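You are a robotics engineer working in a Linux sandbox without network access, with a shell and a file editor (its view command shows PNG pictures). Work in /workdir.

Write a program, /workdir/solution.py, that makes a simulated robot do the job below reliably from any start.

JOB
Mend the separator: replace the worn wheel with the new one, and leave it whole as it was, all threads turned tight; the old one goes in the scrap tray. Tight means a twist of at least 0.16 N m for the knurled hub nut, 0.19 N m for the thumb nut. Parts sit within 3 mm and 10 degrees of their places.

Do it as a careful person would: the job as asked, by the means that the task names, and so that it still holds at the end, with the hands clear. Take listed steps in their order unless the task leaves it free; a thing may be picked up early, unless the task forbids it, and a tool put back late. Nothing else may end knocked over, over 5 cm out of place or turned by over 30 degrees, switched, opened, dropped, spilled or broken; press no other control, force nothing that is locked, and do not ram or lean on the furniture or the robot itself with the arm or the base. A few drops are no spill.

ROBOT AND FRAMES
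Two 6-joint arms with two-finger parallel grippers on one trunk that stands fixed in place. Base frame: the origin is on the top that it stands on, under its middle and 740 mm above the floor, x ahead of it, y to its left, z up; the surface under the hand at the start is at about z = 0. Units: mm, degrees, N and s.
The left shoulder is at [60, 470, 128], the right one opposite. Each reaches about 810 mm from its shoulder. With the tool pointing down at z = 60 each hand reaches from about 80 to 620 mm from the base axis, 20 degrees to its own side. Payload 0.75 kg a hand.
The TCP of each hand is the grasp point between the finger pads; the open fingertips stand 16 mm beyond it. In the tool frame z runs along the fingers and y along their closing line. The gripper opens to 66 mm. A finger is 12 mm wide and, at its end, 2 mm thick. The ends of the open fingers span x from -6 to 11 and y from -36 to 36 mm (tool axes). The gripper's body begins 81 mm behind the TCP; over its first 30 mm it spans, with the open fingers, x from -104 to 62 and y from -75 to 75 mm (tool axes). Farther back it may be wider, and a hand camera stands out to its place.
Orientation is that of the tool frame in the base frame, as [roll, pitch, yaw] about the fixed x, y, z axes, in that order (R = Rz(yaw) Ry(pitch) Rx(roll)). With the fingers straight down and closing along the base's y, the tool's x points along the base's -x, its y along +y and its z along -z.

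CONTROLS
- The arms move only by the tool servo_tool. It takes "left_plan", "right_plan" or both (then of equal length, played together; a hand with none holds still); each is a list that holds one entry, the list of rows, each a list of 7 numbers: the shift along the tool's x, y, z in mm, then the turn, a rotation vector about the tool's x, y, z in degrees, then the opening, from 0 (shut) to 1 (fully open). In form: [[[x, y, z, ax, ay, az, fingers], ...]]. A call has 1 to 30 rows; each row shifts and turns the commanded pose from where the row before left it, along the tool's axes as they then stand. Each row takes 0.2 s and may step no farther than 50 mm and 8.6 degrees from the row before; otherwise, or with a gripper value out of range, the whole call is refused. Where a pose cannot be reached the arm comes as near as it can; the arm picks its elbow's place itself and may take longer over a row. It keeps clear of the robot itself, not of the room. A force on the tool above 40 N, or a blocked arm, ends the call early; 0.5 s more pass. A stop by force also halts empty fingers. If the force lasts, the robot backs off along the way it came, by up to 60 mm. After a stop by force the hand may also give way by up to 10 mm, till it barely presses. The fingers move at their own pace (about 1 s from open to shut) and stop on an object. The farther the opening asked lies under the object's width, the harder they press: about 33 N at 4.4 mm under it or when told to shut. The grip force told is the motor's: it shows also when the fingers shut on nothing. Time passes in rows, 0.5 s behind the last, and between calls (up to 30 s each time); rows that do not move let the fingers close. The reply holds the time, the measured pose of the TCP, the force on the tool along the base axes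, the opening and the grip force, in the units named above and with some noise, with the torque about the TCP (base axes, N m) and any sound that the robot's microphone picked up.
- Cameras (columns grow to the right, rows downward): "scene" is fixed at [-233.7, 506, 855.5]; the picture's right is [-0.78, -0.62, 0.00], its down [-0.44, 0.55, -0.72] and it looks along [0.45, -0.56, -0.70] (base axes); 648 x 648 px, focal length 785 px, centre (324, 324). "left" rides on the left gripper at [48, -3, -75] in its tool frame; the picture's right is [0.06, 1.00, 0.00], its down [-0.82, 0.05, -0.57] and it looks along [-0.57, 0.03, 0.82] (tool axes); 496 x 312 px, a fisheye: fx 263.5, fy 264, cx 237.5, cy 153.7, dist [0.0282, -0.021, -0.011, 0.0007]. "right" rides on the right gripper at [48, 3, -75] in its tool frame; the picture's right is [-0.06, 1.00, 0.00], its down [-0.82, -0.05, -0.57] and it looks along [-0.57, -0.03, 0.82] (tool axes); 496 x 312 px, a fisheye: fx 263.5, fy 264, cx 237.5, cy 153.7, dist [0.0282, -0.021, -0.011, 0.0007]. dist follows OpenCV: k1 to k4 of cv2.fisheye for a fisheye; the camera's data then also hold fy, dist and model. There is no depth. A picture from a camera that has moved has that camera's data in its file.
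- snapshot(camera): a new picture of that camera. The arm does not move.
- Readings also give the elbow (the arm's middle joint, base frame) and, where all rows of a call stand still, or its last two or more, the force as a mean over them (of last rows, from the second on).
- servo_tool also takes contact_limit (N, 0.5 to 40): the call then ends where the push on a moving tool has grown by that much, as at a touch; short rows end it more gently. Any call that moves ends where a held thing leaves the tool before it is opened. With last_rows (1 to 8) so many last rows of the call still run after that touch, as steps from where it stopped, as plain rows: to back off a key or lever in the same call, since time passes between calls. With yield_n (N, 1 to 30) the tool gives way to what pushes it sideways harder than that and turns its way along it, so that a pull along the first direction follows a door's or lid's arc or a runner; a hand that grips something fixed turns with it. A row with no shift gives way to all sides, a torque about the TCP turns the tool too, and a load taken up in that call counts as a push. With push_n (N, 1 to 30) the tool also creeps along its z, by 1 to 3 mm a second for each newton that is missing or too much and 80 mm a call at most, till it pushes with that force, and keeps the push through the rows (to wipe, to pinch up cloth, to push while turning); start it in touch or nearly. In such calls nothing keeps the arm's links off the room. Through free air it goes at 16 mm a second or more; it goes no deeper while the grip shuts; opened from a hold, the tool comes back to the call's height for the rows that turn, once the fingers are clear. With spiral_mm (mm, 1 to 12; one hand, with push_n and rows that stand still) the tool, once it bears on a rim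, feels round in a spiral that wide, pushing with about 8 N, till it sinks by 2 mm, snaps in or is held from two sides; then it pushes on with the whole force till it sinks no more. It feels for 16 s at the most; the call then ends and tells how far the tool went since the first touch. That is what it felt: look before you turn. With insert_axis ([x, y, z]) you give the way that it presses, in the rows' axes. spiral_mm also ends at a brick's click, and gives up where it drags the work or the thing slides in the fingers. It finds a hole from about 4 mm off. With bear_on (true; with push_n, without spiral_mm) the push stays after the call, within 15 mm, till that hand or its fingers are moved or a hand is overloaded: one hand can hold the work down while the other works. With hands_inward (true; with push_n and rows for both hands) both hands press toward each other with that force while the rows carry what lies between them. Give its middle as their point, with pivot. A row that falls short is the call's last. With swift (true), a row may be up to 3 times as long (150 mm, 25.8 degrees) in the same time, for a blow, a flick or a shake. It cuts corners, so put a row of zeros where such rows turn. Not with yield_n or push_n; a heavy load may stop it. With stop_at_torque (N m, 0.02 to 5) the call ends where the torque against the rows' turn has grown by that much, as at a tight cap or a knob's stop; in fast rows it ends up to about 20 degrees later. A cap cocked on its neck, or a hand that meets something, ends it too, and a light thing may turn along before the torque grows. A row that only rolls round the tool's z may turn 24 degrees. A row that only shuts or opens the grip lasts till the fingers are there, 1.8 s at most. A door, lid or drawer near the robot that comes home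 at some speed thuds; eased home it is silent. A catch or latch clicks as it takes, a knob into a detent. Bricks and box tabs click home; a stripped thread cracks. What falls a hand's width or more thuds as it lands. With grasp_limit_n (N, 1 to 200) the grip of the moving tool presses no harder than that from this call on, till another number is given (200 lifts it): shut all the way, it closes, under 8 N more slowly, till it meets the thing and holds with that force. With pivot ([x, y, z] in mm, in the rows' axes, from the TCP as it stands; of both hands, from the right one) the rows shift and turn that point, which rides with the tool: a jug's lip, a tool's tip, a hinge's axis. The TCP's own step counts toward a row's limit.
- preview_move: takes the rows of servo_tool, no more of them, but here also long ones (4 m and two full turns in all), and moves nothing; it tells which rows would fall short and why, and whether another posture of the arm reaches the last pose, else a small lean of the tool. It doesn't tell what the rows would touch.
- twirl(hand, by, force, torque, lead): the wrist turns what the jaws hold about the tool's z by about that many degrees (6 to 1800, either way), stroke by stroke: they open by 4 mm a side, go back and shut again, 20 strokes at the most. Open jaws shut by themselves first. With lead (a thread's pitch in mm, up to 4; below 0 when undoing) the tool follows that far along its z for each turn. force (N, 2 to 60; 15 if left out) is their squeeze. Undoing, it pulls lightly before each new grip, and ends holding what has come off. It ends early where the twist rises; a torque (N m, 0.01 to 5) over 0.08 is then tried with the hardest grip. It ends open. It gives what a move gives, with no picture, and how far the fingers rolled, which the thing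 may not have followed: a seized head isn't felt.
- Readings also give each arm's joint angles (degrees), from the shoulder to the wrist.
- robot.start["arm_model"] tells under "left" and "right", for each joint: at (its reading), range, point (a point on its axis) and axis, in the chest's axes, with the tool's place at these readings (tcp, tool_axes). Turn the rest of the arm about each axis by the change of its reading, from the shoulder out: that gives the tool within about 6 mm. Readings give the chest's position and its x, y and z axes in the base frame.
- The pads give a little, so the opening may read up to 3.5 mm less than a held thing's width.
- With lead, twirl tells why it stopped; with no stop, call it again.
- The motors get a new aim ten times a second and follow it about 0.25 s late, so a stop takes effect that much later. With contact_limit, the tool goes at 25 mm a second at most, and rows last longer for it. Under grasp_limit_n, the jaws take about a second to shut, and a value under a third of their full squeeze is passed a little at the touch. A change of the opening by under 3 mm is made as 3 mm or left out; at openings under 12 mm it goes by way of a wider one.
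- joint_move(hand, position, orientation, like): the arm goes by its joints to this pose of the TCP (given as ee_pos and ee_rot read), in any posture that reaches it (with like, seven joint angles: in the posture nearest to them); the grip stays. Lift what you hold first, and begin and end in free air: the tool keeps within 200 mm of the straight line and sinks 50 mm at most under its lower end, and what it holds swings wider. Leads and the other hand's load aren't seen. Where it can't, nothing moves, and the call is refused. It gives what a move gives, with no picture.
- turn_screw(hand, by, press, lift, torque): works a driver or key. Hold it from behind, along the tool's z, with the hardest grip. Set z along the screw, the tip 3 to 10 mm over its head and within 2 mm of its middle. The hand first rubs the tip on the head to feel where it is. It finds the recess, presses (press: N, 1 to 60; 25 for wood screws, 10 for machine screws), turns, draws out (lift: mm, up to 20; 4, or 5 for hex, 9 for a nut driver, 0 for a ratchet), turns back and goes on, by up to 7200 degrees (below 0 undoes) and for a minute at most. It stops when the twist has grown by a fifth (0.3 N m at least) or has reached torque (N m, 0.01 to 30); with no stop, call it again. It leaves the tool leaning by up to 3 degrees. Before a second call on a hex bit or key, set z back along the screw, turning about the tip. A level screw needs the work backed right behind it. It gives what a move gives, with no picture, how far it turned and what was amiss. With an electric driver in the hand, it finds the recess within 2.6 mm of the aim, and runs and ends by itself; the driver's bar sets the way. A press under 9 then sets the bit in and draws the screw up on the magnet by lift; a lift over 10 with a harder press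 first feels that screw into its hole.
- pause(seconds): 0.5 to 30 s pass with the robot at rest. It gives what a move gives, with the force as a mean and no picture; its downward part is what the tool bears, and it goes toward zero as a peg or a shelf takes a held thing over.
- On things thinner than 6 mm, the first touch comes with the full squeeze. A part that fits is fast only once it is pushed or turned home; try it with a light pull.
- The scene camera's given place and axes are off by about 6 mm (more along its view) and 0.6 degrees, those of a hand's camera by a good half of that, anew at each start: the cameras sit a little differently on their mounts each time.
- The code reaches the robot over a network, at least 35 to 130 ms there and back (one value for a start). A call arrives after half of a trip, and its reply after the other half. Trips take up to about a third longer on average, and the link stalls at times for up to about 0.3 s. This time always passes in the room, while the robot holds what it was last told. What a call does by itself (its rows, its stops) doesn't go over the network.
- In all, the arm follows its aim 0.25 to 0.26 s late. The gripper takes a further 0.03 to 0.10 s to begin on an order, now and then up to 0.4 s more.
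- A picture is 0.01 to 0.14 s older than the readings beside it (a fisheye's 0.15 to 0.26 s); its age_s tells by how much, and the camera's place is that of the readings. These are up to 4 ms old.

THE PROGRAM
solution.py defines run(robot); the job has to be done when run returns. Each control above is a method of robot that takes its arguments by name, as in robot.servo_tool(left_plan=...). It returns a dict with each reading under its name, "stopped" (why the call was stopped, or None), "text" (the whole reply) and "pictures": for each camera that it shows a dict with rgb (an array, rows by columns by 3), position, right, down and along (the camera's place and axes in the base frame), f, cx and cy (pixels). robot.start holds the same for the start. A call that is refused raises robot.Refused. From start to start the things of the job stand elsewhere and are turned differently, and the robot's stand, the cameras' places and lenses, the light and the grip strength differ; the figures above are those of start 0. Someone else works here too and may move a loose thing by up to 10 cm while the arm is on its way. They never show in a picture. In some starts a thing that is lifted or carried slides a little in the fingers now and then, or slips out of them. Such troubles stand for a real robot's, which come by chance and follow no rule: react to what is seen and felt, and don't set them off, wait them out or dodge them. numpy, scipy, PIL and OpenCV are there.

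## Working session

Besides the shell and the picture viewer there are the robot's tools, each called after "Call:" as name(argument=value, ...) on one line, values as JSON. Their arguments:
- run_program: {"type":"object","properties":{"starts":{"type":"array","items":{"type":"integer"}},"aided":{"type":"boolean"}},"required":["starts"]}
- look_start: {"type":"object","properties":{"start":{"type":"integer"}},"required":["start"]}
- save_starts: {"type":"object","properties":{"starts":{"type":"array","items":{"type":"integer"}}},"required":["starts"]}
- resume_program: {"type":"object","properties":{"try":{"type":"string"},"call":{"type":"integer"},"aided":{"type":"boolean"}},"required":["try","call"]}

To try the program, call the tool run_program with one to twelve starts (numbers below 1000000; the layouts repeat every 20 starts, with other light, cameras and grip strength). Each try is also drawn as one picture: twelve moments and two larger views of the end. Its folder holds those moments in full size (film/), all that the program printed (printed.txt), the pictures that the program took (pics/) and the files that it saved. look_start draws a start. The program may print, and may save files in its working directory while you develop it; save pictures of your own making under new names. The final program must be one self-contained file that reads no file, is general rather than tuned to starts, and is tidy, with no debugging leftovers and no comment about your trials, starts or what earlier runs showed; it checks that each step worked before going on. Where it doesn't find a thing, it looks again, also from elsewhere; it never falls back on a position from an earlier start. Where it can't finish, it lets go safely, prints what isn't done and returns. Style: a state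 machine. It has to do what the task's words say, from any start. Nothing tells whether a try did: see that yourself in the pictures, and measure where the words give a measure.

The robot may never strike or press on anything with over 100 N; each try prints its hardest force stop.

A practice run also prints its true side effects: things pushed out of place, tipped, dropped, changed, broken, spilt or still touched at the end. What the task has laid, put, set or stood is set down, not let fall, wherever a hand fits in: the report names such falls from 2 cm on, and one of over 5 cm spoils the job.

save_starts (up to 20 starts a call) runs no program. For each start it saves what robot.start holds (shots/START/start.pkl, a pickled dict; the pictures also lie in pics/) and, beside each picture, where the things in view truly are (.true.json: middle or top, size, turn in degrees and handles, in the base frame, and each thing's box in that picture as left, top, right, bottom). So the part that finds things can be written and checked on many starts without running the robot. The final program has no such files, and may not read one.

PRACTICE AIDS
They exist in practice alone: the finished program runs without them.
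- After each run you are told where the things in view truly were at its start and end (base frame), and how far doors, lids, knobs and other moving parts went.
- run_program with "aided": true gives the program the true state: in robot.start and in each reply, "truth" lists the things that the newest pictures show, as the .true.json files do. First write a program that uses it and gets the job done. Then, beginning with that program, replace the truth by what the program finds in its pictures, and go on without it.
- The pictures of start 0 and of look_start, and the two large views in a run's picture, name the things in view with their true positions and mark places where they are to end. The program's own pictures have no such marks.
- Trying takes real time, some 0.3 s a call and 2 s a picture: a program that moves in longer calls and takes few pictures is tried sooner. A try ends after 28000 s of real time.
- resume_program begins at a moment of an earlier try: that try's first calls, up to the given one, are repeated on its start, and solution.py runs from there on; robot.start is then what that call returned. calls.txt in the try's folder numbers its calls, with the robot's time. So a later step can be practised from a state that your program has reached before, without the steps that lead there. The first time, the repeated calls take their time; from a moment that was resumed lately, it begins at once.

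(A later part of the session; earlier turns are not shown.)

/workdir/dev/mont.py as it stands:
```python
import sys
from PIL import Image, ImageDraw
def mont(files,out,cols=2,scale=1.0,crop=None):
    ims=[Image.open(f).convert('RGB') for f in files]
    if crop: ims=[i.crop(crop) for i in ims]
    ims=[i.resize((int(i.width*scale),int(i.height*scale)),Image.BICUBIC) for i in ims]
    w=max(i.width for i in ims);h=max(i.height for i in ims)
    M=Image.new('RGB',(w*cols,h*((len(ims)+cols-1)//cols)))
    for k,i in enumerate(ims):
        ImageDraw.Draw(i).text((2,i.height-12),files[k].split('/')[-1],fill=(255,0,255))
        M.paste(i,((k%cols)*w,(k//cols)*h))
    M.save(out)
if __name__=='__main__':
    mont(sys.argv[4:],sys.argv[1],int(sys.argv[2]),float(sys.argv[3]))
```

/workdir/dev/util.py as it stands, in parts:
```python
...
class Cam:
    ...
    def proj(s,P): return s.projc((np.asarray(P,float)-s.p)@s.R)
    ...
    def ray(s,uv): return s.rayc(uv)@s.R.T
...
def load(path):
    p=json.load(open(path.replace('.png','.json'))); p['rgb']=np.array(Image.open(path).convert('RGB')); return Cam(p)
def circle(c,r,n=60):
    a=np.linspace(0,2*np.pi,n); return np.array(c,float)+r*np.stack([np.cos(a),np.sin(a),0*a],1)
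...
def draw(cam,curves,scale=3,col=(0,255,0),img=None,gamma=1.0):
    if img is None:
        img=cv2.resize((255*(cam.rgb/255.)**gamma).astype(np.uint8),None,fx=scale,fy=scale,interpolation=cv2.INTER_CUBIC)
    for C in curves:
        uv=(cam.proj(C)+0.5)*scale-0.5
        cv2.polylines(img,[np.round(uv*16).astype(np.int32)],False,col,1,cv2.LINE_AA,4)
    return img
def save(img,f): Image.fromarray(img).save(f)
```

View /tmp/a.png

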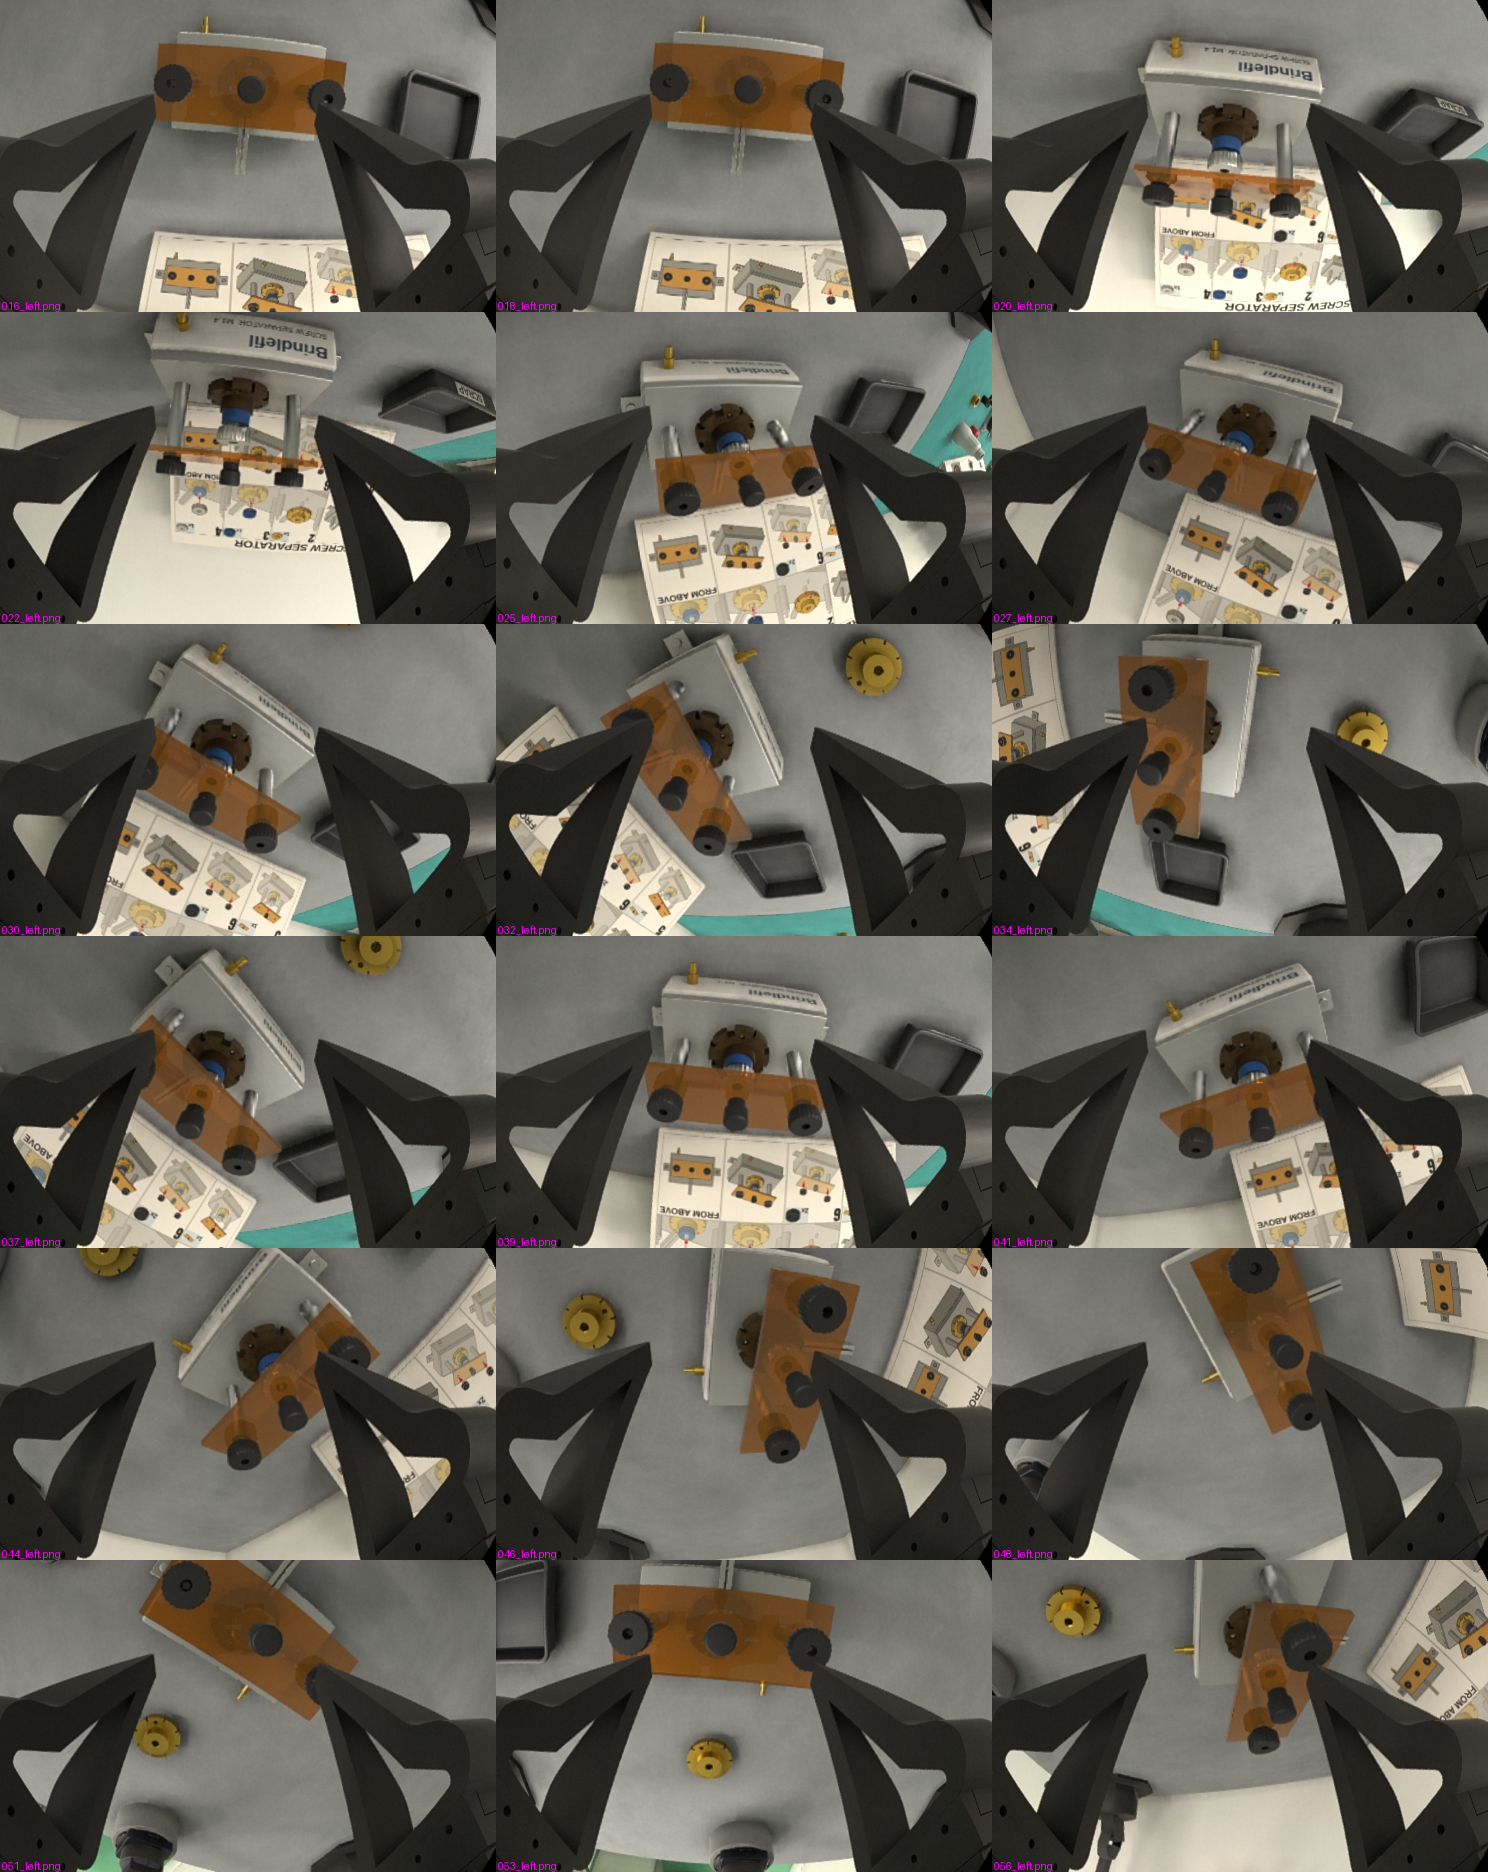

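```bash
cd /workdir; cat > /tmp/t.py <<'EOF'
import sys; sys.path.insert(0,'/workdir/dev')
from util import *
np.set_printoptions(precision=1,suppress=True,linewidth=200)
L=pickle.load(open('runs/003_start3/log.pkl','rb'))
for i,e in enumerate(L[1:]):
    r=e[1]; p=np.array(r['left_ee_pos']); R=Rot.from_euler('xyz',r['left_ee_rot'],degrees=True).as_matrix()
    c=Cam(e[2])
    print(i,e[3],p-e[3],Rot.from_matrix(R@e[4].T).as_rotvec(degrees=True),r['left_joint angles'],r['left_opening'],r['left_finger_force'], R.T@(c.p-p) if i<2 else '')
print([l for l in L[8][1]['text'].split('\n') if not l.startswith(('left_','right_','chest'))])
print([l for l in L[7][1]['text'].split('\n') if not l.startswith(('left_','right_','chest'))])
for s in range(6):
    d=pickle.load(open(f'shots/{s}/start.pkl','rb'));p=d['pictures']['left']; c=Cam(p)
    R=Rot.from_euler('xyz',d['left_ee_rot'],degrees=True).as_matrix()
    print(s,p['f'],p['fy'],p['cx'],p['cy'],list(map(float,p['dist'])),p['rgb'].shape,R.T@(c.p-d['left_ee_pos']),Rot.from_matrix(R.T@c.R).as_euler('xyz',degrees=True))
EOF
python3 /tmp/t.py
```

```text
0 [300.  60. 210.] [-1.   2.6 -2.3] [ 0.8  0.2 -0. ] [59.7, 24.0, 0.0, 60.4, -0.1, 96.4, 59.6] 66.0 0.0 [ 47.7  -2.3 -73.9]
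1 [270.  60. 210.] [ 2.4 -4.5 -8.4] [ 1.2  0.3 -0.1] [63.0, 22.7, 0.0, 63.6, -0.2, 94.9, 62.8] 66.0 0.1 [ 47.4  -2.3 -74.2]
2 [270.  60. 260.] [-0.4  1.1 -1.9] [0.7 0.1 0.1] [63.0, 23.0, 0.0, 52.2, -0.2, 105.5, 62.9] 66.0 0.0 
3 [240.  60. 200.] [ 1.7 -3.4 -6.9] [ 1.1  0.2 -0. ] [66.4, 19.3, 0.0, 70.5, -0.2, 91.4, 66.3] 66.0 0.1 
4 [290. 110. 200.] [ 1.4 -4.4 -7.7] [1.  0.3 0.3] [57.7, 15.0, 0.0, 76.9, -0.2, 89.1, 58.0] 66.0 0.0 
5 [290.  10. 200.] [ 3.5 -0.5  0.1] [ 0.7  0.1 -0. ] [63.2, 36.4, 0.0, 40.9, -0.2, 103.4, 63.1] 66.0 0.0 
6 [348.8  60.  210.2] [-2.9 -3.6 -2. ] [ 0.6 -1.8  0. ] [50.0, 50.9, 0.0, 14.0, 16.9, 126.2, 58.8] 66.0 0.2 
7 [395.   60.  212.6] [-48.6  -4.5  -4.2] [  0.3 -12.    0.1] [50.0, 51.0, 0.0, 13.7, 16.9, 126.1, 58.8] 66.0 0.1 
8 [248.8  60.  176.9] [-37.5  -4.8 -37.4] [  0.9 -11.7   0. ] [83.6, 14.9, 0.0, 93.1, -33.3, 72.1, 94.0] 66.0 0.0 
9 [236.3  60.  165. ] [-36.6  -5.6 -32.1] [ -0.3 -11.8   0. ] [92.4, 17.9, 0.0, 99.6, -54.4, 74.9, 113.7] 66.0 0.0 
10 [290.   22.4 203.4] [-45.5  -3.2 -26.6] [  0.5 -11.9   0.1] [74.3, 42.0, 0.0, 38.7, -18.1, 115.5, 71.0] 66.0 0.1 
11 [290.   97.6 203.4] [-44.3  -5.9 -27.9] [  0.6 -11.6   0.2] [64.6, -1.2, 0.0, 104.5, -2.1, 54.3, 63.5] 66.0 0.0 
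12 [295.4  40.  200. ] [-43.8  -1.5 -26.1] [  0.8 -11.5   0. ] [70.7, 20.4, 0.0, 73.2, -11.2, 83.4, 101.7] 66.0 0.0 
13 [310.   25.4 200. ] [-46.7  -1.5 -23.1] [  0.6 -11.7  -0.5] [70.0, 24.1, 0.0, 66.8, -11.1, 85.7, 129.9] 66.0 0.1 
14 [330.  20. 200.] [-48.7  -1.7 -19.8] [  0.6 -11.6  -0.6] [68.2, 26.8, 0.0, 61.9, -11.0, 87.5, 157.8] 66.0 0.1 
15 [301.7  31.7 200. ] [-42.5  -4.2 -31.3] [  1.2 -11.5   0.3] [70.3, 23.5, 0.0, 69.3, -11.2, 84.5, 116.5] 66.0 0.0 
16 [300.  60. 210.] [-49.1  -6.1 -29.6] [  0.9 -11.5   0.3] [70.2, 17.4, 0.0, 76.5, -11.1, 83.1, 71.4] 66.0 0.2 
17 [295.4  80.  200. ] [-47.7  -5.8 -30.3] [  1.  -11.5  -0. ] [69.7, 13.6, 0.0, 84.0, -11.2, 79.5, 41.3] 66.0 0.1 
18 [310.   94.6 200. ] [-47.1  -5.9 -26.2] [  0.8 -11.6   0.2] [67.0, 11.8, 0.0, 85.8, -11.2, 78.7, 9.1] 66.0 0.0 
19 [330. 100. 200.] [-50.6  -2.7 -23.6] [  1.1 -11.4   0.2] [64.5, 11.9, 0.0, 85.2, -11.0, 79.3, -23.6] 66.0 0.2 
20 [350.   94.6 200. ] [-50.6  -2.5 -14.6] [  0.4 -11.6  -0. ] [62.3, 13.8, 0.0, 80.9, -10.6, 80.4, -56.5] 66.0 0.0 
21 [364.6  80.  200. ] [-50.1  -2.7 -11.3] [  0.4 -11.6   0.1] [61.5, 17.9, 0.0, 74.2, -10.5, 82.9, -87.6] 66.0 0.2 
22 [370.  60. 200.] [-46.1  -2.1 -10.2] [  0.5 -11.4   0.4] [61.6, 22.8, 0.0, 66.5, -10.4, 85.8, -117.7] 66.0 0.0 
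23 [330.  131.8 180.3] [-43.9  -6.7 -20.1] [  0.3 -11.5  -0.4] [55.7, -2.1, 0.0, 108.7, 2.7, 51.0, -38.0] 66.0 0.0 
24 [286.2 135.9 172.9] [-38.7  -3.9 -26.7] [  0.7 -11.5   0.1] [67.8, -12.4, 0.0, 129.7, -31.0, 26.6, 28.1] 66.0 0.1 
25 [300.  60. 210.] [-49.6  -1.7 -25.1] [  0.4 -11.8  -0.5] [70.1, 16.0, 0.0, 77.7, -11.3, 82.7, 70.6] 66.0 0.0 
26 [290. 160. 300.] [-68.5  -4.9 -31.4] [  0.3 -11.9  -0.1] [69.1, -3.8, 0.0, 87.5, -11.1, 92.2, 68.2] 66.0 0.1 
27 [290.   0. 300.] [-65.6  -3.4 -29.9] [  0.4 -11.7   0.1] [75.4, 33.9, 0.0, 32.2, -12.2, 111.0, 70.8] 66.0 0.0 
28 [300.  60. 210.] [-48.9  -4.7 -31. ] [  0.9 -11.7  -0. ] [70.2, 17.0, 0.0, 77.3, -11.3, 82.6, 71.3] 66.0 0.0 
29 [300.  60. 210.] [-49.2  -4.2 -30.8] [  1.  -11.6   0. ] [70.2, 17.0, 0.0, 77.3, -11.3, 82.8, 71.2] 53.1 0.0 
30 [300.  60. 210.] [-49.2  -3.9 -30.4] [  1.  -11.6   0. ] [70.1, 17.0, 0.0, 77.4, -11.3, 82.8, 71.2] 39.9 0.1 
31 [300.  60. 210.] [-49.3  -3.7 -30.3] [  1.  -11.6   0. ] [70.1, 16.9, 0.0, 77.4, -11.3, 82.8, 71.2] 30.0 0.0 
32 [300.  60. 210.] [-49.4  -3.4 -30.1] [  1.  -11.5   0. ] [70.1, 16.9, 0.0, 77.4, -11.2, 82.9, 71.2] 23.1 0.1 
33 [300.  60. 210.] [-49.6  -3.2 -30.1] [  1.1 -11.5   0. ] [70.1, 16.9, 0.0, 77.4, -11.2, 83.0, 71.2] 12.9 0.1 
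34 [300.  60. 210.] [-49.4  -3.6 -29.8] [  0.9 -11.5  -0. ] [70.1, 16.8, 0.0, 77.4, -11.2, 82.8, 71.2] 0.0 25.9 
35 [300.  60. 210.] [-49.8  -2.7 -29.6] [  1.1 -11.5   0.1] [70.1, 16.8, 0.0, 77.4, -11.2, 83.1, 71.2] 66.0 0.1 
['t: 12.0', 'left hand out of reach, approached as far as the arm can: row 1 (row 1: joint 5 at its end (1 is at the shoulder); short by 22.0 mm and 5.0 degrees)', "left joints allow a turn about the tool's z of: [230.0, -110.0]"]
['t: 11.1', 'left hand out of reach, approached as far as the arm can: row 3 (row 3: joint 5 at its end (1 is at the shoulder); short by 7.0 mm and 2.0 degrees)', "left joints allow a turn about the tool's z of: [230.0, -110.0]"]
0 263.5 264.0 237.5 153.7 [0.0282, -0.021, -0.011, 0.0007] (312, 496, 3) [ 47.4  -2.6 -73.9] [-35.2  -0.1  86.5]
1 263.5 264.0 237.5 153.7 [0.0282, -0.021, -0.011, 0.0007] (312, 496, 3) [ 47.7  -3.7 -74.4] [-35.1  -0.1  86.5]
2 263.5 264.0 237.5 153.7 [0.0282, -0.021, -0.011, 0.0007] (312, 496, 3) [ 48.6  -2.6 -74.4] [-35.1  -0.1  86.6]
3 263.5 264.0 237.5 153.7 [0.0282, -0.021, -0.011, 0.0007] (312, 496, 3) [ 47.7  -2.1 -74.5] [-35.1  -0.   86.6]
4 263.5 264.0 237.5 153.7 [0.0282, -0.021, -0.011, 0.0007] (312, 496, 3) [ 48.   -3.7 -74.4] [-35.1  -0.   86.7]
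5 263.5 264.0 237.5 153.7 [0.0282, -0.021, -0.011, 0.0007] (312, 496, 3) [ 48.6  -3.4 -74.1] [-35.1   0.   86.6]
```

```bash
cd /workdir; python3 -c "
import sys; sys.path.insert(0,'dev')
from mont import mont
d='runs/003_start3/pics/'
mont([d+'020_left.png',d+'039_left.png',d+'046_left.png',d+'034_left.png'],'/tmp/a.png',2,3.2,(110,0,370,230))
d='runs/003_start5/pics/'
import glob
F=sorted(glob.glob(d+'*_left.png'))
mont(F[-7:-1],'/tmp/b.png',3,1.0)
"
```

```text
(no output)
```

View /tmp/a.png

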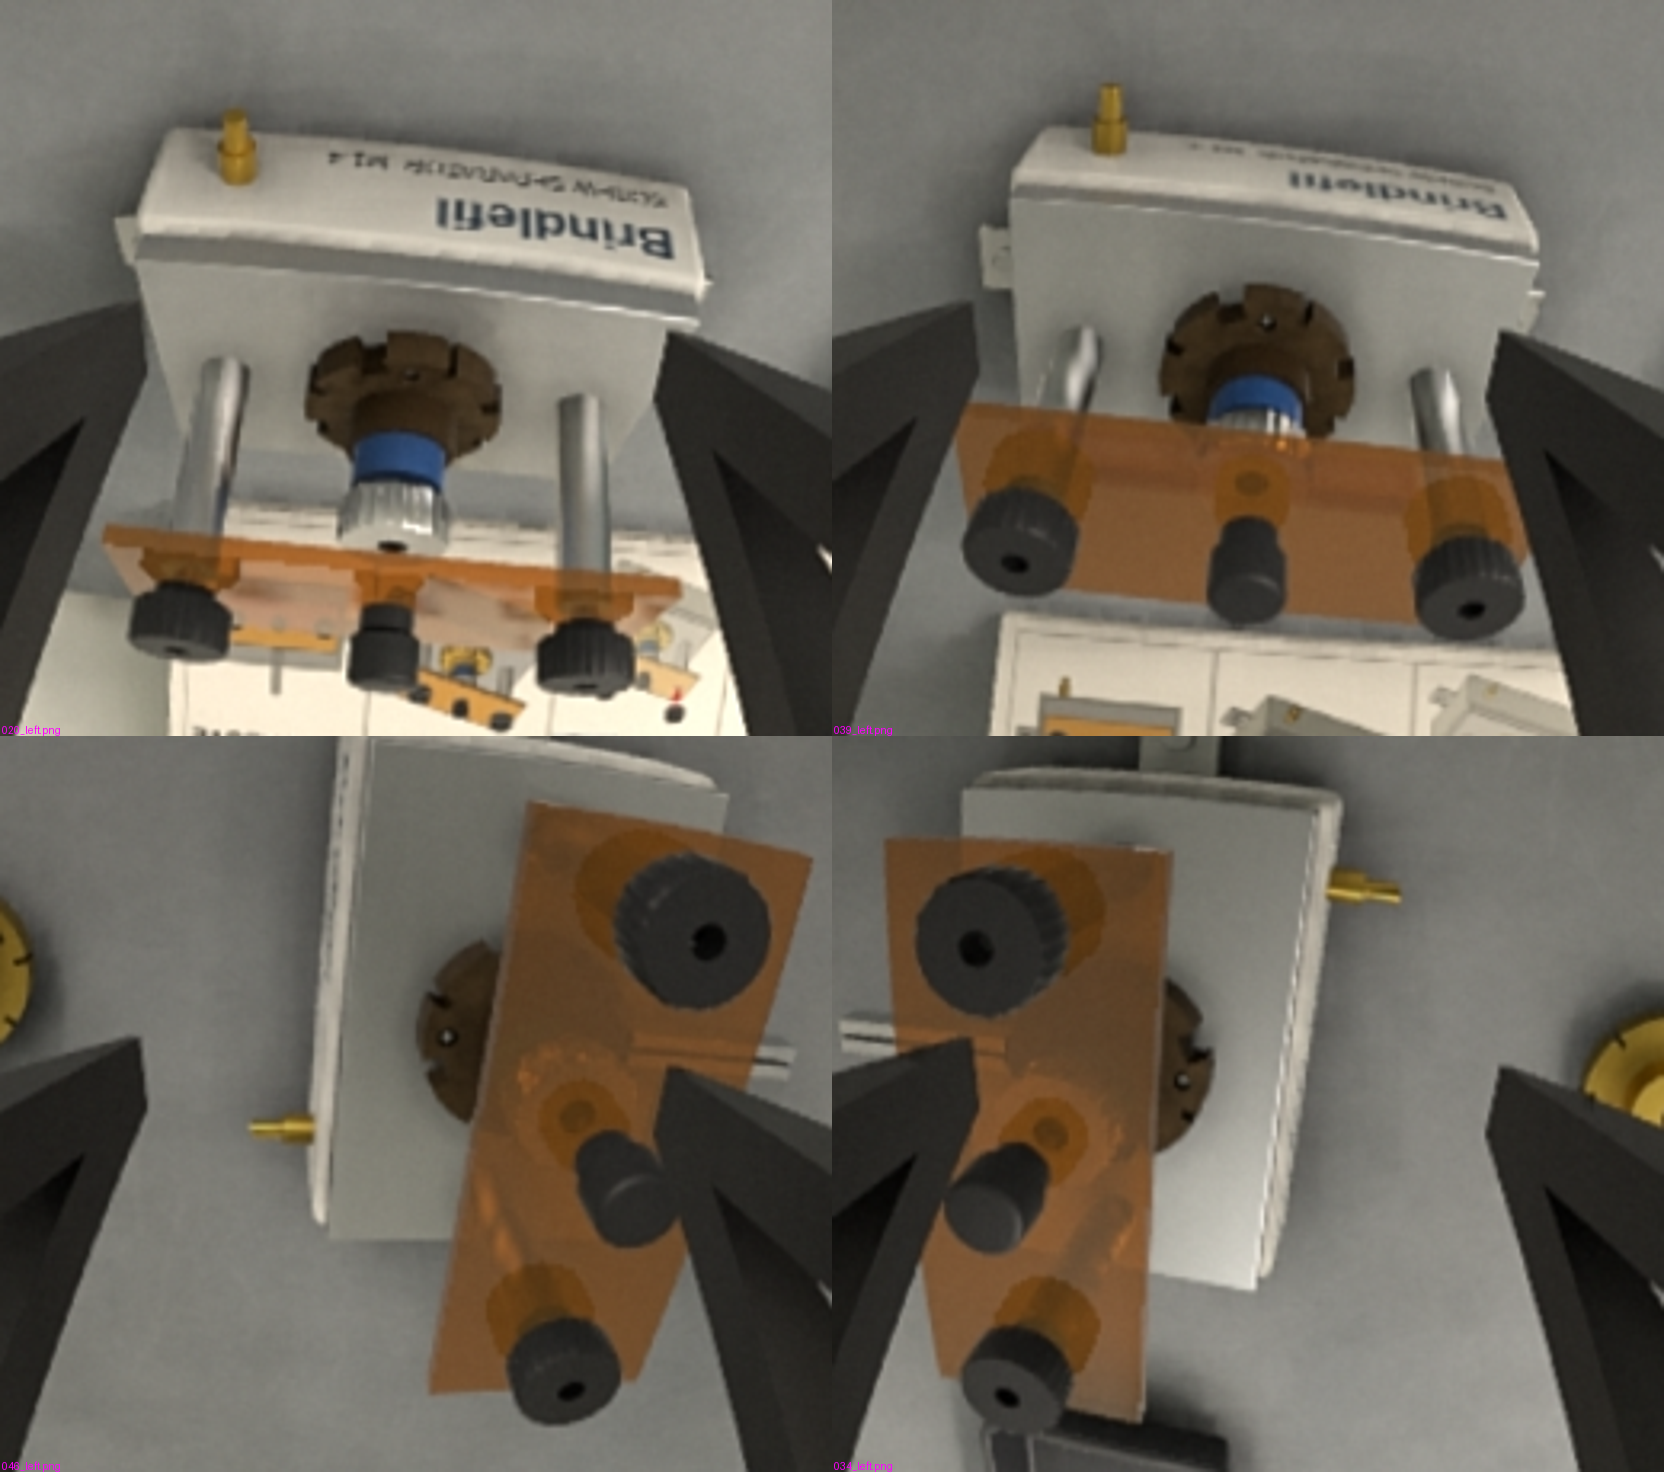

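View /tmp/b.png

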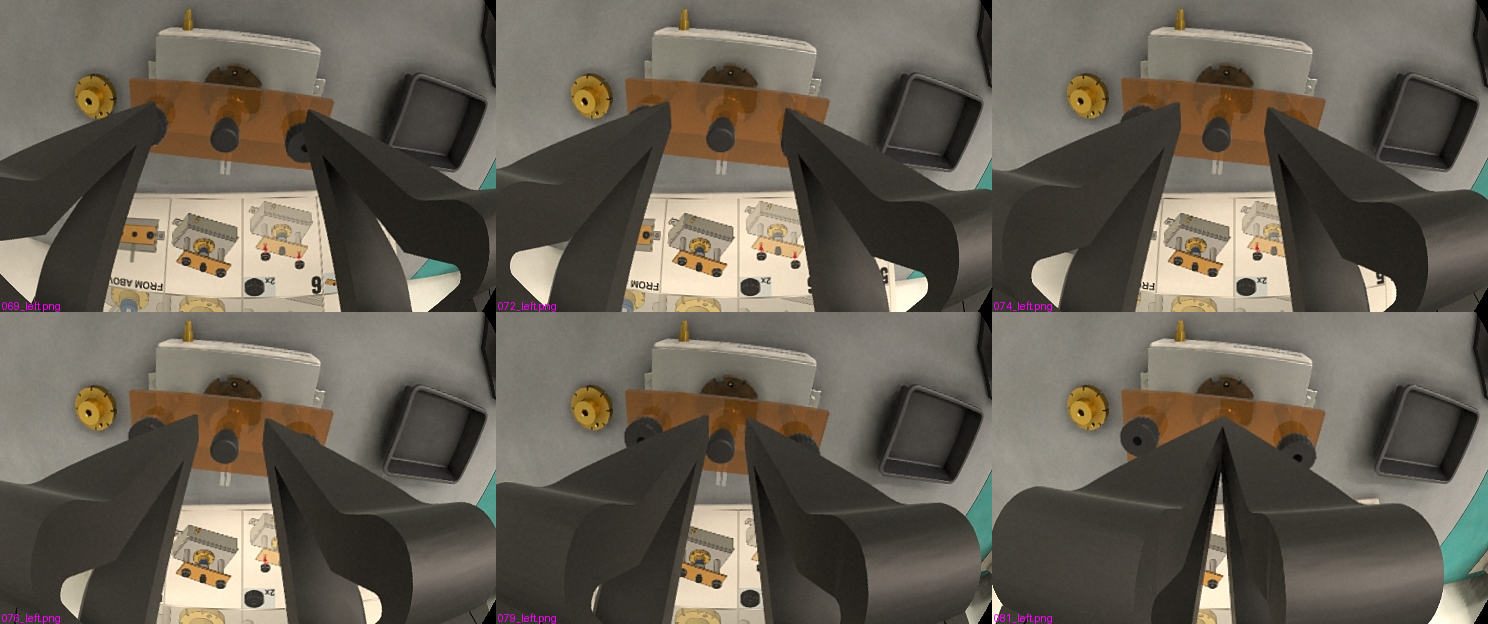

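```bash
cd /workdir; cat > dev/edge0.py <<'EOF'
# offline edge-model fitting (geometry study)
import sys; sys.path.insert(0,'/workdir/dev')
from util import *
from scipy.ndimage import map_coordinates, gaussian_filter
from scipy.optimize import least_squares
G0=dict(gx=28.,gy=68.,gz1=117.,gz0=112.,ny=52.,nr=13.,nz1=133.,nz0=123.,hr=3.,kr=9.,kz1=137.,kz0=126.,px=48.,py=75.,pz=48.,pz0=40.,pxc=0.,
        wr=28.,wz1=60.,wz0=50.,cr=12.5,postr=7.,hubr=15.,bx=50.,by=77.)
def chans(rgb):
    f=rgb.astype(np.float32); s=f.sum(2)+30
    lum=f.mean(2)
    return dict(lum=lum,orange=300*(f[...,0]-f[...,2])/s,red=f[...,0],blue=300*(f[...,2]-f[...,0])/s)
def solids(g):
    cyl=[(0,g['ny'],g['nr'],g['nz0'],g['nz1']),(0,-g['ny'],g['nr'],g['nz0'],g['nz1']),(0,0,g['kr'],g['kz0'],g['kz1']),
         (0,g['ny'],8,117,g['nz0']),(0,-g['ny'],8,117,g['nz0']),(0,0,6.5,117,g['kz0']),
         (0,0,g['wr'],g['wz0'],g['wz1']),(0,0,15,60,72),(0,0,g['cr'],72,83),(0,0,g['hubr'],83,99),(0,g['ny'],g['postr'],48,112),(0,-g['ny'],g['postr'],48,112)]
    box=[(-g['gx'],g['gx'],-g['gy'],g['gy'],g['gz0'],g['gz1']),(g['pxc']-g['px'],g['pxc']+g['px'],-g['py'],g['py'],0,g['pz'])]
    return cyl,box
def hidden(P,eye,cyl,box,eps=0.35):
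    D=eye-P; out=np.zeros(len(P),bool)
    with np.errstate(all='ignore'):
        for cx,cy,r,z0,z1 in cyl:
            r-=eps; o=P[:,:2]-(cx,cy); a=(D[:,:2]**2).sum(1); b=(o*D[:,:2]).sum(1); c=(o*o).sum(1)-r*r
            q=np.sqrt(b*b-a*c); t0=(-b-q)/a; t1=(-b+q)/a
            ta=(z0+eps-P[:,2])/D[:,2]; tb=(z1-eps-P[:,2])/D[:,2]
            out|=np.maximum(np.maximum(t0,np.minimum(ta,tb)),0)<np.minimum(np.minimum(t1,np.maximum(ta,tb)),1)
        for b in box:
            lo=np.array(b[0::2])+eps; hi=np.array(b[1::2])-eps
            ta=(lo-P)/D; tb=(hi-P)/D
            out|=np.maximum(np.minimum(ta,tb).max(1),0)<np.minimum(np.maximum(ta,tb).min(1),1)
    return out
def edges(g,eye):
    """list of (name, P, outward N, channel, sign(inside higher=+1), valid)"""
    E=[]
    def circ(name,c,r,ch,sg,side,n=36):
        a=(np.arange(n)+.5)*2*np.pi/n; N=np.stack([np.cos(a),np.sin(a),0*a],1); P=np.array(c,float)+r*N
        T=np.stack([-np.sin(a),np.cos(a),0*a],1)
        face=((eye-P)*N).sum(1)/np.linalg.norm(eye-P,axis=1)
        ok={'far':face<-0.02,'near':face>0.02,'all':np.ones(n,bool)}[side]
        E.append((name,P,T,N,ch,sg,ok))
    def seg(name,a,b,N,ch,sg,side,n):
        a=np.array(a,float);b=np.array(b,float);t=(np.arange(n)+1)/(n+1)
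        P=a+(b-a)*t[:,None];T=np.tile((b-a)/np.linalg.norm(b-a),(n,1));N=np.tile(np.array(N,float),(n,1))
        face=((eye-P)*N).sum(1)/np.linalg.norm(eye-P,axis=1)
        ok={'far':face<-0.0,'near':face>0.0,'all':np.ones(n,bool)}[side]
        E.append((name,P,T,N,ch,sg,ok))
    def rect(name,xc,hx,hy,z,ch,sg,side):
        for s in (1,-1):
            seg(name+'x%+d'%s,(xc+s*hx,-hy,z),(xc+s*hx,hy,z),(s,0,0),ch,sg,side,30)
            seg(name+'y%+d'%s,(xc-hx,s*hy,z),(xc+hx,s*hy,z),(0,s,0),ch,sg,side,16)
    def sil(name,c,r,z0,z1,ch,sg,n):
        v=eye[:2]-c; d=np.linalg.norm(v); b=np.arccos(min(1,r/d)); a0=np.arctan2(v[1],v[0])
        for s in (1,-1):
            N=np.array([np.cos(a0+s*b),np.sin(a0+s*b),0]); q=np.array([*c,0])+r*N
            seg(name,q+(0,0,z0),q+(0,0,z1),N,ch,sg,'all',n)
            if d<r*1.5: E[-1][-1][:]=False
    rect('gtop',0,g['gx'],g['gy'],g['gz1'],'orange',1,'far')
    rect('gbot',0,g['gx'],g['gy'],g['gz0'],'orange',1,'near')
    for s in (1,-1):
        circ('nut',(0,s*g['ny'],g['nz1']),g['nr'],'red',-1,'far')
        circ('nutb',(0,s*g['ny'],g['nz0']),g['nr'],'red',-1,'near')
        sil('nuts',np.array((0,s*g['ny'])),g['nr'],g['nz0'],g['nz1'],'red',-1,3)
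        circ('bore',(0,s*g['ny'],g['nz1']),g['hr'],'lum',-1,'all',12)
        sil('post',np.array((0,s*g['ny'])),g['postr'],50,110,'lum',0,10)
    circ('knob',(0,0,g['kz1']),g['kr'],'red',-1,'far',24)
    sil('knobs',np.array((0,0)),g['kr'],g['kz0'],g['kz1'],'red',-1,3)
    circ('wheel',(0,0,g['wz1']),g['wr'],'lum',-1,'far')
    circ('wheelb',(0,0,g['wz0']),g['wr'],'lum',-1,'near')
    sil('collar',np.array((0,0)),g['cr'],73,82,'blue',1,4)
    rect('plate',g['pxc'],g['px'],g['py'],g['pz'],'lum',0,'far')
    rect('platen',g['pxc'],g['px'],g['py'],g['pz'],'lum',0,'near')
    names=np.concatenate([[e[0]]*len(e[1]) for e in E]); ch=np.concatenate([[e[4]]*len(e[1]) for e in E])
    sg=np.concatenate([[e[5]]*len(e[1]) for e in E])
    return dict(name=names,P=np.concatenate([e[1] for e in E]),T=np.concatenate([e[2] for e in E]),N=np.concatenate([e[3] for e in E]),ch=ch,sg=sg,ok=np.concatenate([e[6] for e in E]))
def normals(cam,P,T,N):
    u=cam.proj(P); t=cam.proj(P+0.2*T)-u; t/=np.linalg.norm(t,axis=1,keepdims=True)+1e-12
    n=np.stack([t[:,1],-t[:,0]],1); o=cam.proj(P+0.2*N)-u
    return u,n*np.where((n*o).sum(1)<0,-1,1)[:,None]
def profiles(C,ch,u,n,L,step=0.5):
    s=np.arange(-L-1,L+1.01,step); t=np.stack([-n[:,1],n[:,0]],1); out=np.zeros((len(u),len(s)),np.float32)
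    for c in set(ch):
        m=ch==c
        for w in (-1,0,1):
            q=(u[m,None]+s[None,:,None]*n[m,None]+w*t[m,None]).astype(np.float32)
            out[m]+=cv2.remap(C[c],q[...,0],q[...,1],cv2.INTER_CUBIC,borderMode=cv2.BORDER_REPLICATE)/3
    k=int(round(1/step))
    return s[k:-k],(out[:,:-2*k]-out[:,2*k:])/2
def peaks(s,d,sg,L,thr=2.0):
    d=np.where(sg[:,None]==0,np.abs(d),d*sg[:,None])
    pk=np.zeros_like(d,bool); pk[:,1:-1]=(d[:,1:-1]>=d[:,:-2])&(d[:,1:-1]>d[:,2:])
    sc=np.where(pk,np.minimum(d,25)*np.exp(-0.5*(s/(0.6*L))**2),0); i=np.clip(sc.argmax(1),1,len(s)-2); k=np.arange(len(d))
    a,b,c=d[k,i-1],d[k,i],d[k,i+1]
    off=s[i]+0.5*(s[1]-s[0])*(a-c)/np.minimum(a-2*b+c,-1e-6)
    return off,np.where((sc.max(1)>0)&(b>thr),b,0)
def moved(cam,x,ref):
    import copy
    c=copy.copy(cam); R=Rot.from_rotvec(x[3:6],degrees=True).as_matrix(); c.R=R@cam.R; c.p=ref+R@(cam.p-ref)+x[:3]; return c
def measure(cam,C,g,mask,L):
    E=edges(g,cam.p); ok=E['ok']&~hidden(E['P'],cam.p,*solids(g))
    u,n=normals(cam,E['P'],E['T'],E['N'])
    ok&=(u[:,0]>3)&(u[:,0]<492)&(u[:,1]>3)&(u[:,1]<308)
    ui=np.clip(np.round(u).astype(int),0,(495,311)); ok&=~mask[ui[:,1],ui[:,0]]
    idx=np.nonzero(ok)[0]
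    s,d=profiles(C,E['ch'][idx],u[idx],n[idx],L); off,st=peaks(s,d,E['sg'][idx],L)
    m=st>0; idx=idx[m]
    return idx,u[idx]+off[m,None]*n[idx],n[idx],st[m],E
def coarse(cam,C,g,mask,R=40):
    E=edges(g,cam.p); ok=E['ok']&~hidden(E['P'],cam.p,*solids(g))&(E['sg']!=0)
    u,n=normals(cam,E['P'][ok],E['T'][ok],E['N'][ok]); ch=E['ch'][ok]; sg=E['sg'][ok]
    GR={}
    for c in set(ch):
        b=cv2.GaussianBlur(C[c],(0,0),2.0); gy,gx=np.gradient(b); m=np.hypot(gx,gy); k=np.where(mask,0,1/(m+3))
        GR[c]=(np.pad(gx*k,R),np.pad(gy*k,R))
    S=np.zeros((2*R+1,2*R+1))
    for (x,y),nn,c,s in zip(np.round(u).astype(int),n,ch,sg):
        if 0<=x<496 and 0<=y<312:
            S+=np.maximum(0,-s*(GR[c][0][y:y+2*R+1,x:x+2*R+1]*nn[0]+GR[c][1][y:y+2*R+1,x:x+2*R+1]*nn[1]))**2
    j,i=np.unravel_index(S.argmax(),S.shape); c0=u.mean(0)
    a=cam.ray(c0+(i-R,j-R)); b=cam.ray(c0)
    return moved(cam,np.r_[0,0,0,np.degrees(np.cross(a,b))],cam.p)
def fit(cam,C,g,mask,Ls=(8,6,4,3,2,2),use=None):
    for L in Ls:
        idx,q,n,st,E=measure(cam,C,g,mask,L); P=E['P'][idx]; w=np.minimum(st/10,1)
        if use is not None: w=w*use(E['name'][idx])
        ref=cam.p.copy()
        f=lambda x: np.r_[w*((moved(cam,x,ref).proj(P)-q)*n).sum(1),x[:3]/10,x[3:]/3]
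        x=least_squares(f,np.zeros(6),loss='cauchy',f_scale=L/5).x; cam=moved(cam,x,ref)
    return cam
def fingermask(imgs):
    m=np.percentile(np.array([i.mean(2) for i in imgs]),70,axis=0)<75
    m=cv2.morphologyEx(m.astype(np.uint8),cv2.MORPH_OPEN,np.ones((3,3)))
    n,lab,st,_=cv2.connectedComponentsWithStats(m); m=np.isin(lab,[i for i in range(1,n) if st[i,4]>3000])
    return cv2.dilate(m.astype(np.uint8),np.ones((9,9)))>0
def overlay(cam,C,g,mask,scale=3):
    idx,q,n,st,E=measure(cam,C,g,mask,2)
    img=draw(cam,[],scale,gamma=0.8)
    ok=E['ok']&~hidden(E['P'],cam.p,*solids(g))
    for p in cam.proj(E['P'][ok]): cv2.circle(img,tuple(np.round(((p+.5)*scale-.5)*16).astype(int)),20,(0,255,0),-1,cv2.LINE_AA,4)
    return img
EOF
cat > /tmp/t.py <<'EOF'
import sys; sys.path.insert(0,'/workdir/dev')
from edge0 import *
np.set_printoptions(precision=1,suppress=True,linewidth=200)
D={}
for s,X in [(0,280),(3,330),(5,230)]:
    L=[e for e in pickle.load(open(f'runs/003_start{s}/log.pkl','rb')) if e[0]=='view']
    mask=fingermask([e[2]['rgb'] for e in L]); D[s]=(mask,[])
    for i,e in enumerate(L):
        c=Cam(e[2]); c.p=c.p-(X,60,0); C=chans(c.rgb)
        c1=fit(coarse(c,C,G0,mask),C,G0,mask,use=lambda n:np.array([x[0] in 'gnk' or x[:5]=='wheel' for x in n])*1.)
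        D[s][1].append((c,c1,e[1]))
        if s==3: print(s,i,c1.p-c.p,Rot.from_matrix(c1.R@c.R.T).as_rotvec(degrees=True))
pickle.dump(D,open('/tmp/D.pkl','wb'))
mask,V=D[3]
ims=[overlay(V[i][1],chans(V[i][1].rgb),G0,mask)[:690,330:1110] for i in (8,16,19,14)]
save(np.vstack([np.hstack(ims[:2]),np.hstack(ims[2:])]),'/tmp/a.png')
EOF
time python3 /tmp/t.py
```

```text
3 0 [-5.8 -1.8  9.2] [-2.5  0.8  2.4]
3 1 [-2.9 -1.2  9.7] [-2.6  1.8  2.4]
3 2 [-4.2 -1.3  8.7] [-2.4  1.3  2.1]
3 3 [-3.3 -1.4  9.1] [-2.6  1.8  2.5]
3 4 [-4.5 -2.5  8.1] [-2.5  1.   2.7]
3 5 [-3.9 -0.4 10.2] [-2.7  1.5  2.1]
3 6 [ 0.4  1.2 11.4] [-2.7  0.7  2.1]
3 7 [0.5 0.6 9.7] [-2.4  0.9  2.1]
3 8 [-9.8 -1.2  2. ] [-2.8  1.3  2.1]
3 9 [-11.2   2.5  -2. ] [-2.5  1.5  1. ]
3 10 [-3.8 -0.3  8.1] [-3.1  1.5  1.1]
3 11 [-5.6 -3.1  9.7] [-2.5  2.2  3.4]
3 12 [-6.  -1.1  8.1] [-2.9  1.3  2.2]
3 13 [-4.5 -0.7 11.2] [-3.  2.  2.]
3 14 [-3.8  3.4 13.9] [-4.2  2.4  1.4]
3 15 [-5.5 -1.2  8.8] [-2.8  1.4  2.1]
3 16 [-4.3 -1.5  8.9] [-2.9  2.1  2.4]
3 17 [-7.6 -2.8  5.7] [-2.8  1.4  3. ]
3 18 [-6.1 -2.3  6. ] [-2.5  1.9  2.8]
3 19 [-6.  -3.1  7.6] [-1.6  2.1  3.1]
3 20 [-3.2 -2.6  6.1] [-1.6  2.4  2.5]
3 21 [-5.4 -2.3  5.2] [-1.6  1.1  2.4]
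3 22 [-3.8 -0.3  5.7] [-2.1  1.2  2.4]
3 23 [-6.1  0.2  8.9] [-2.   2.4  3.3]
3 24 [-10.2   0.4   4.7] [-2.9  2.5  2.8]
3 25 [-4.9 -1.6  8.6] [-2.8  2.   2.4]
3 26 [-9.9 -1.9  9.8] [-2.5  1.3  2. ]
3 27 [-5.   1.7 11.2] [-2.8  2.   1. ]
3 28 [-6.5 -1.3  7.2] [-3.   1.4  2.4]
real	0m26.074s
user	0m24.190s
sys	0m1.410s
```

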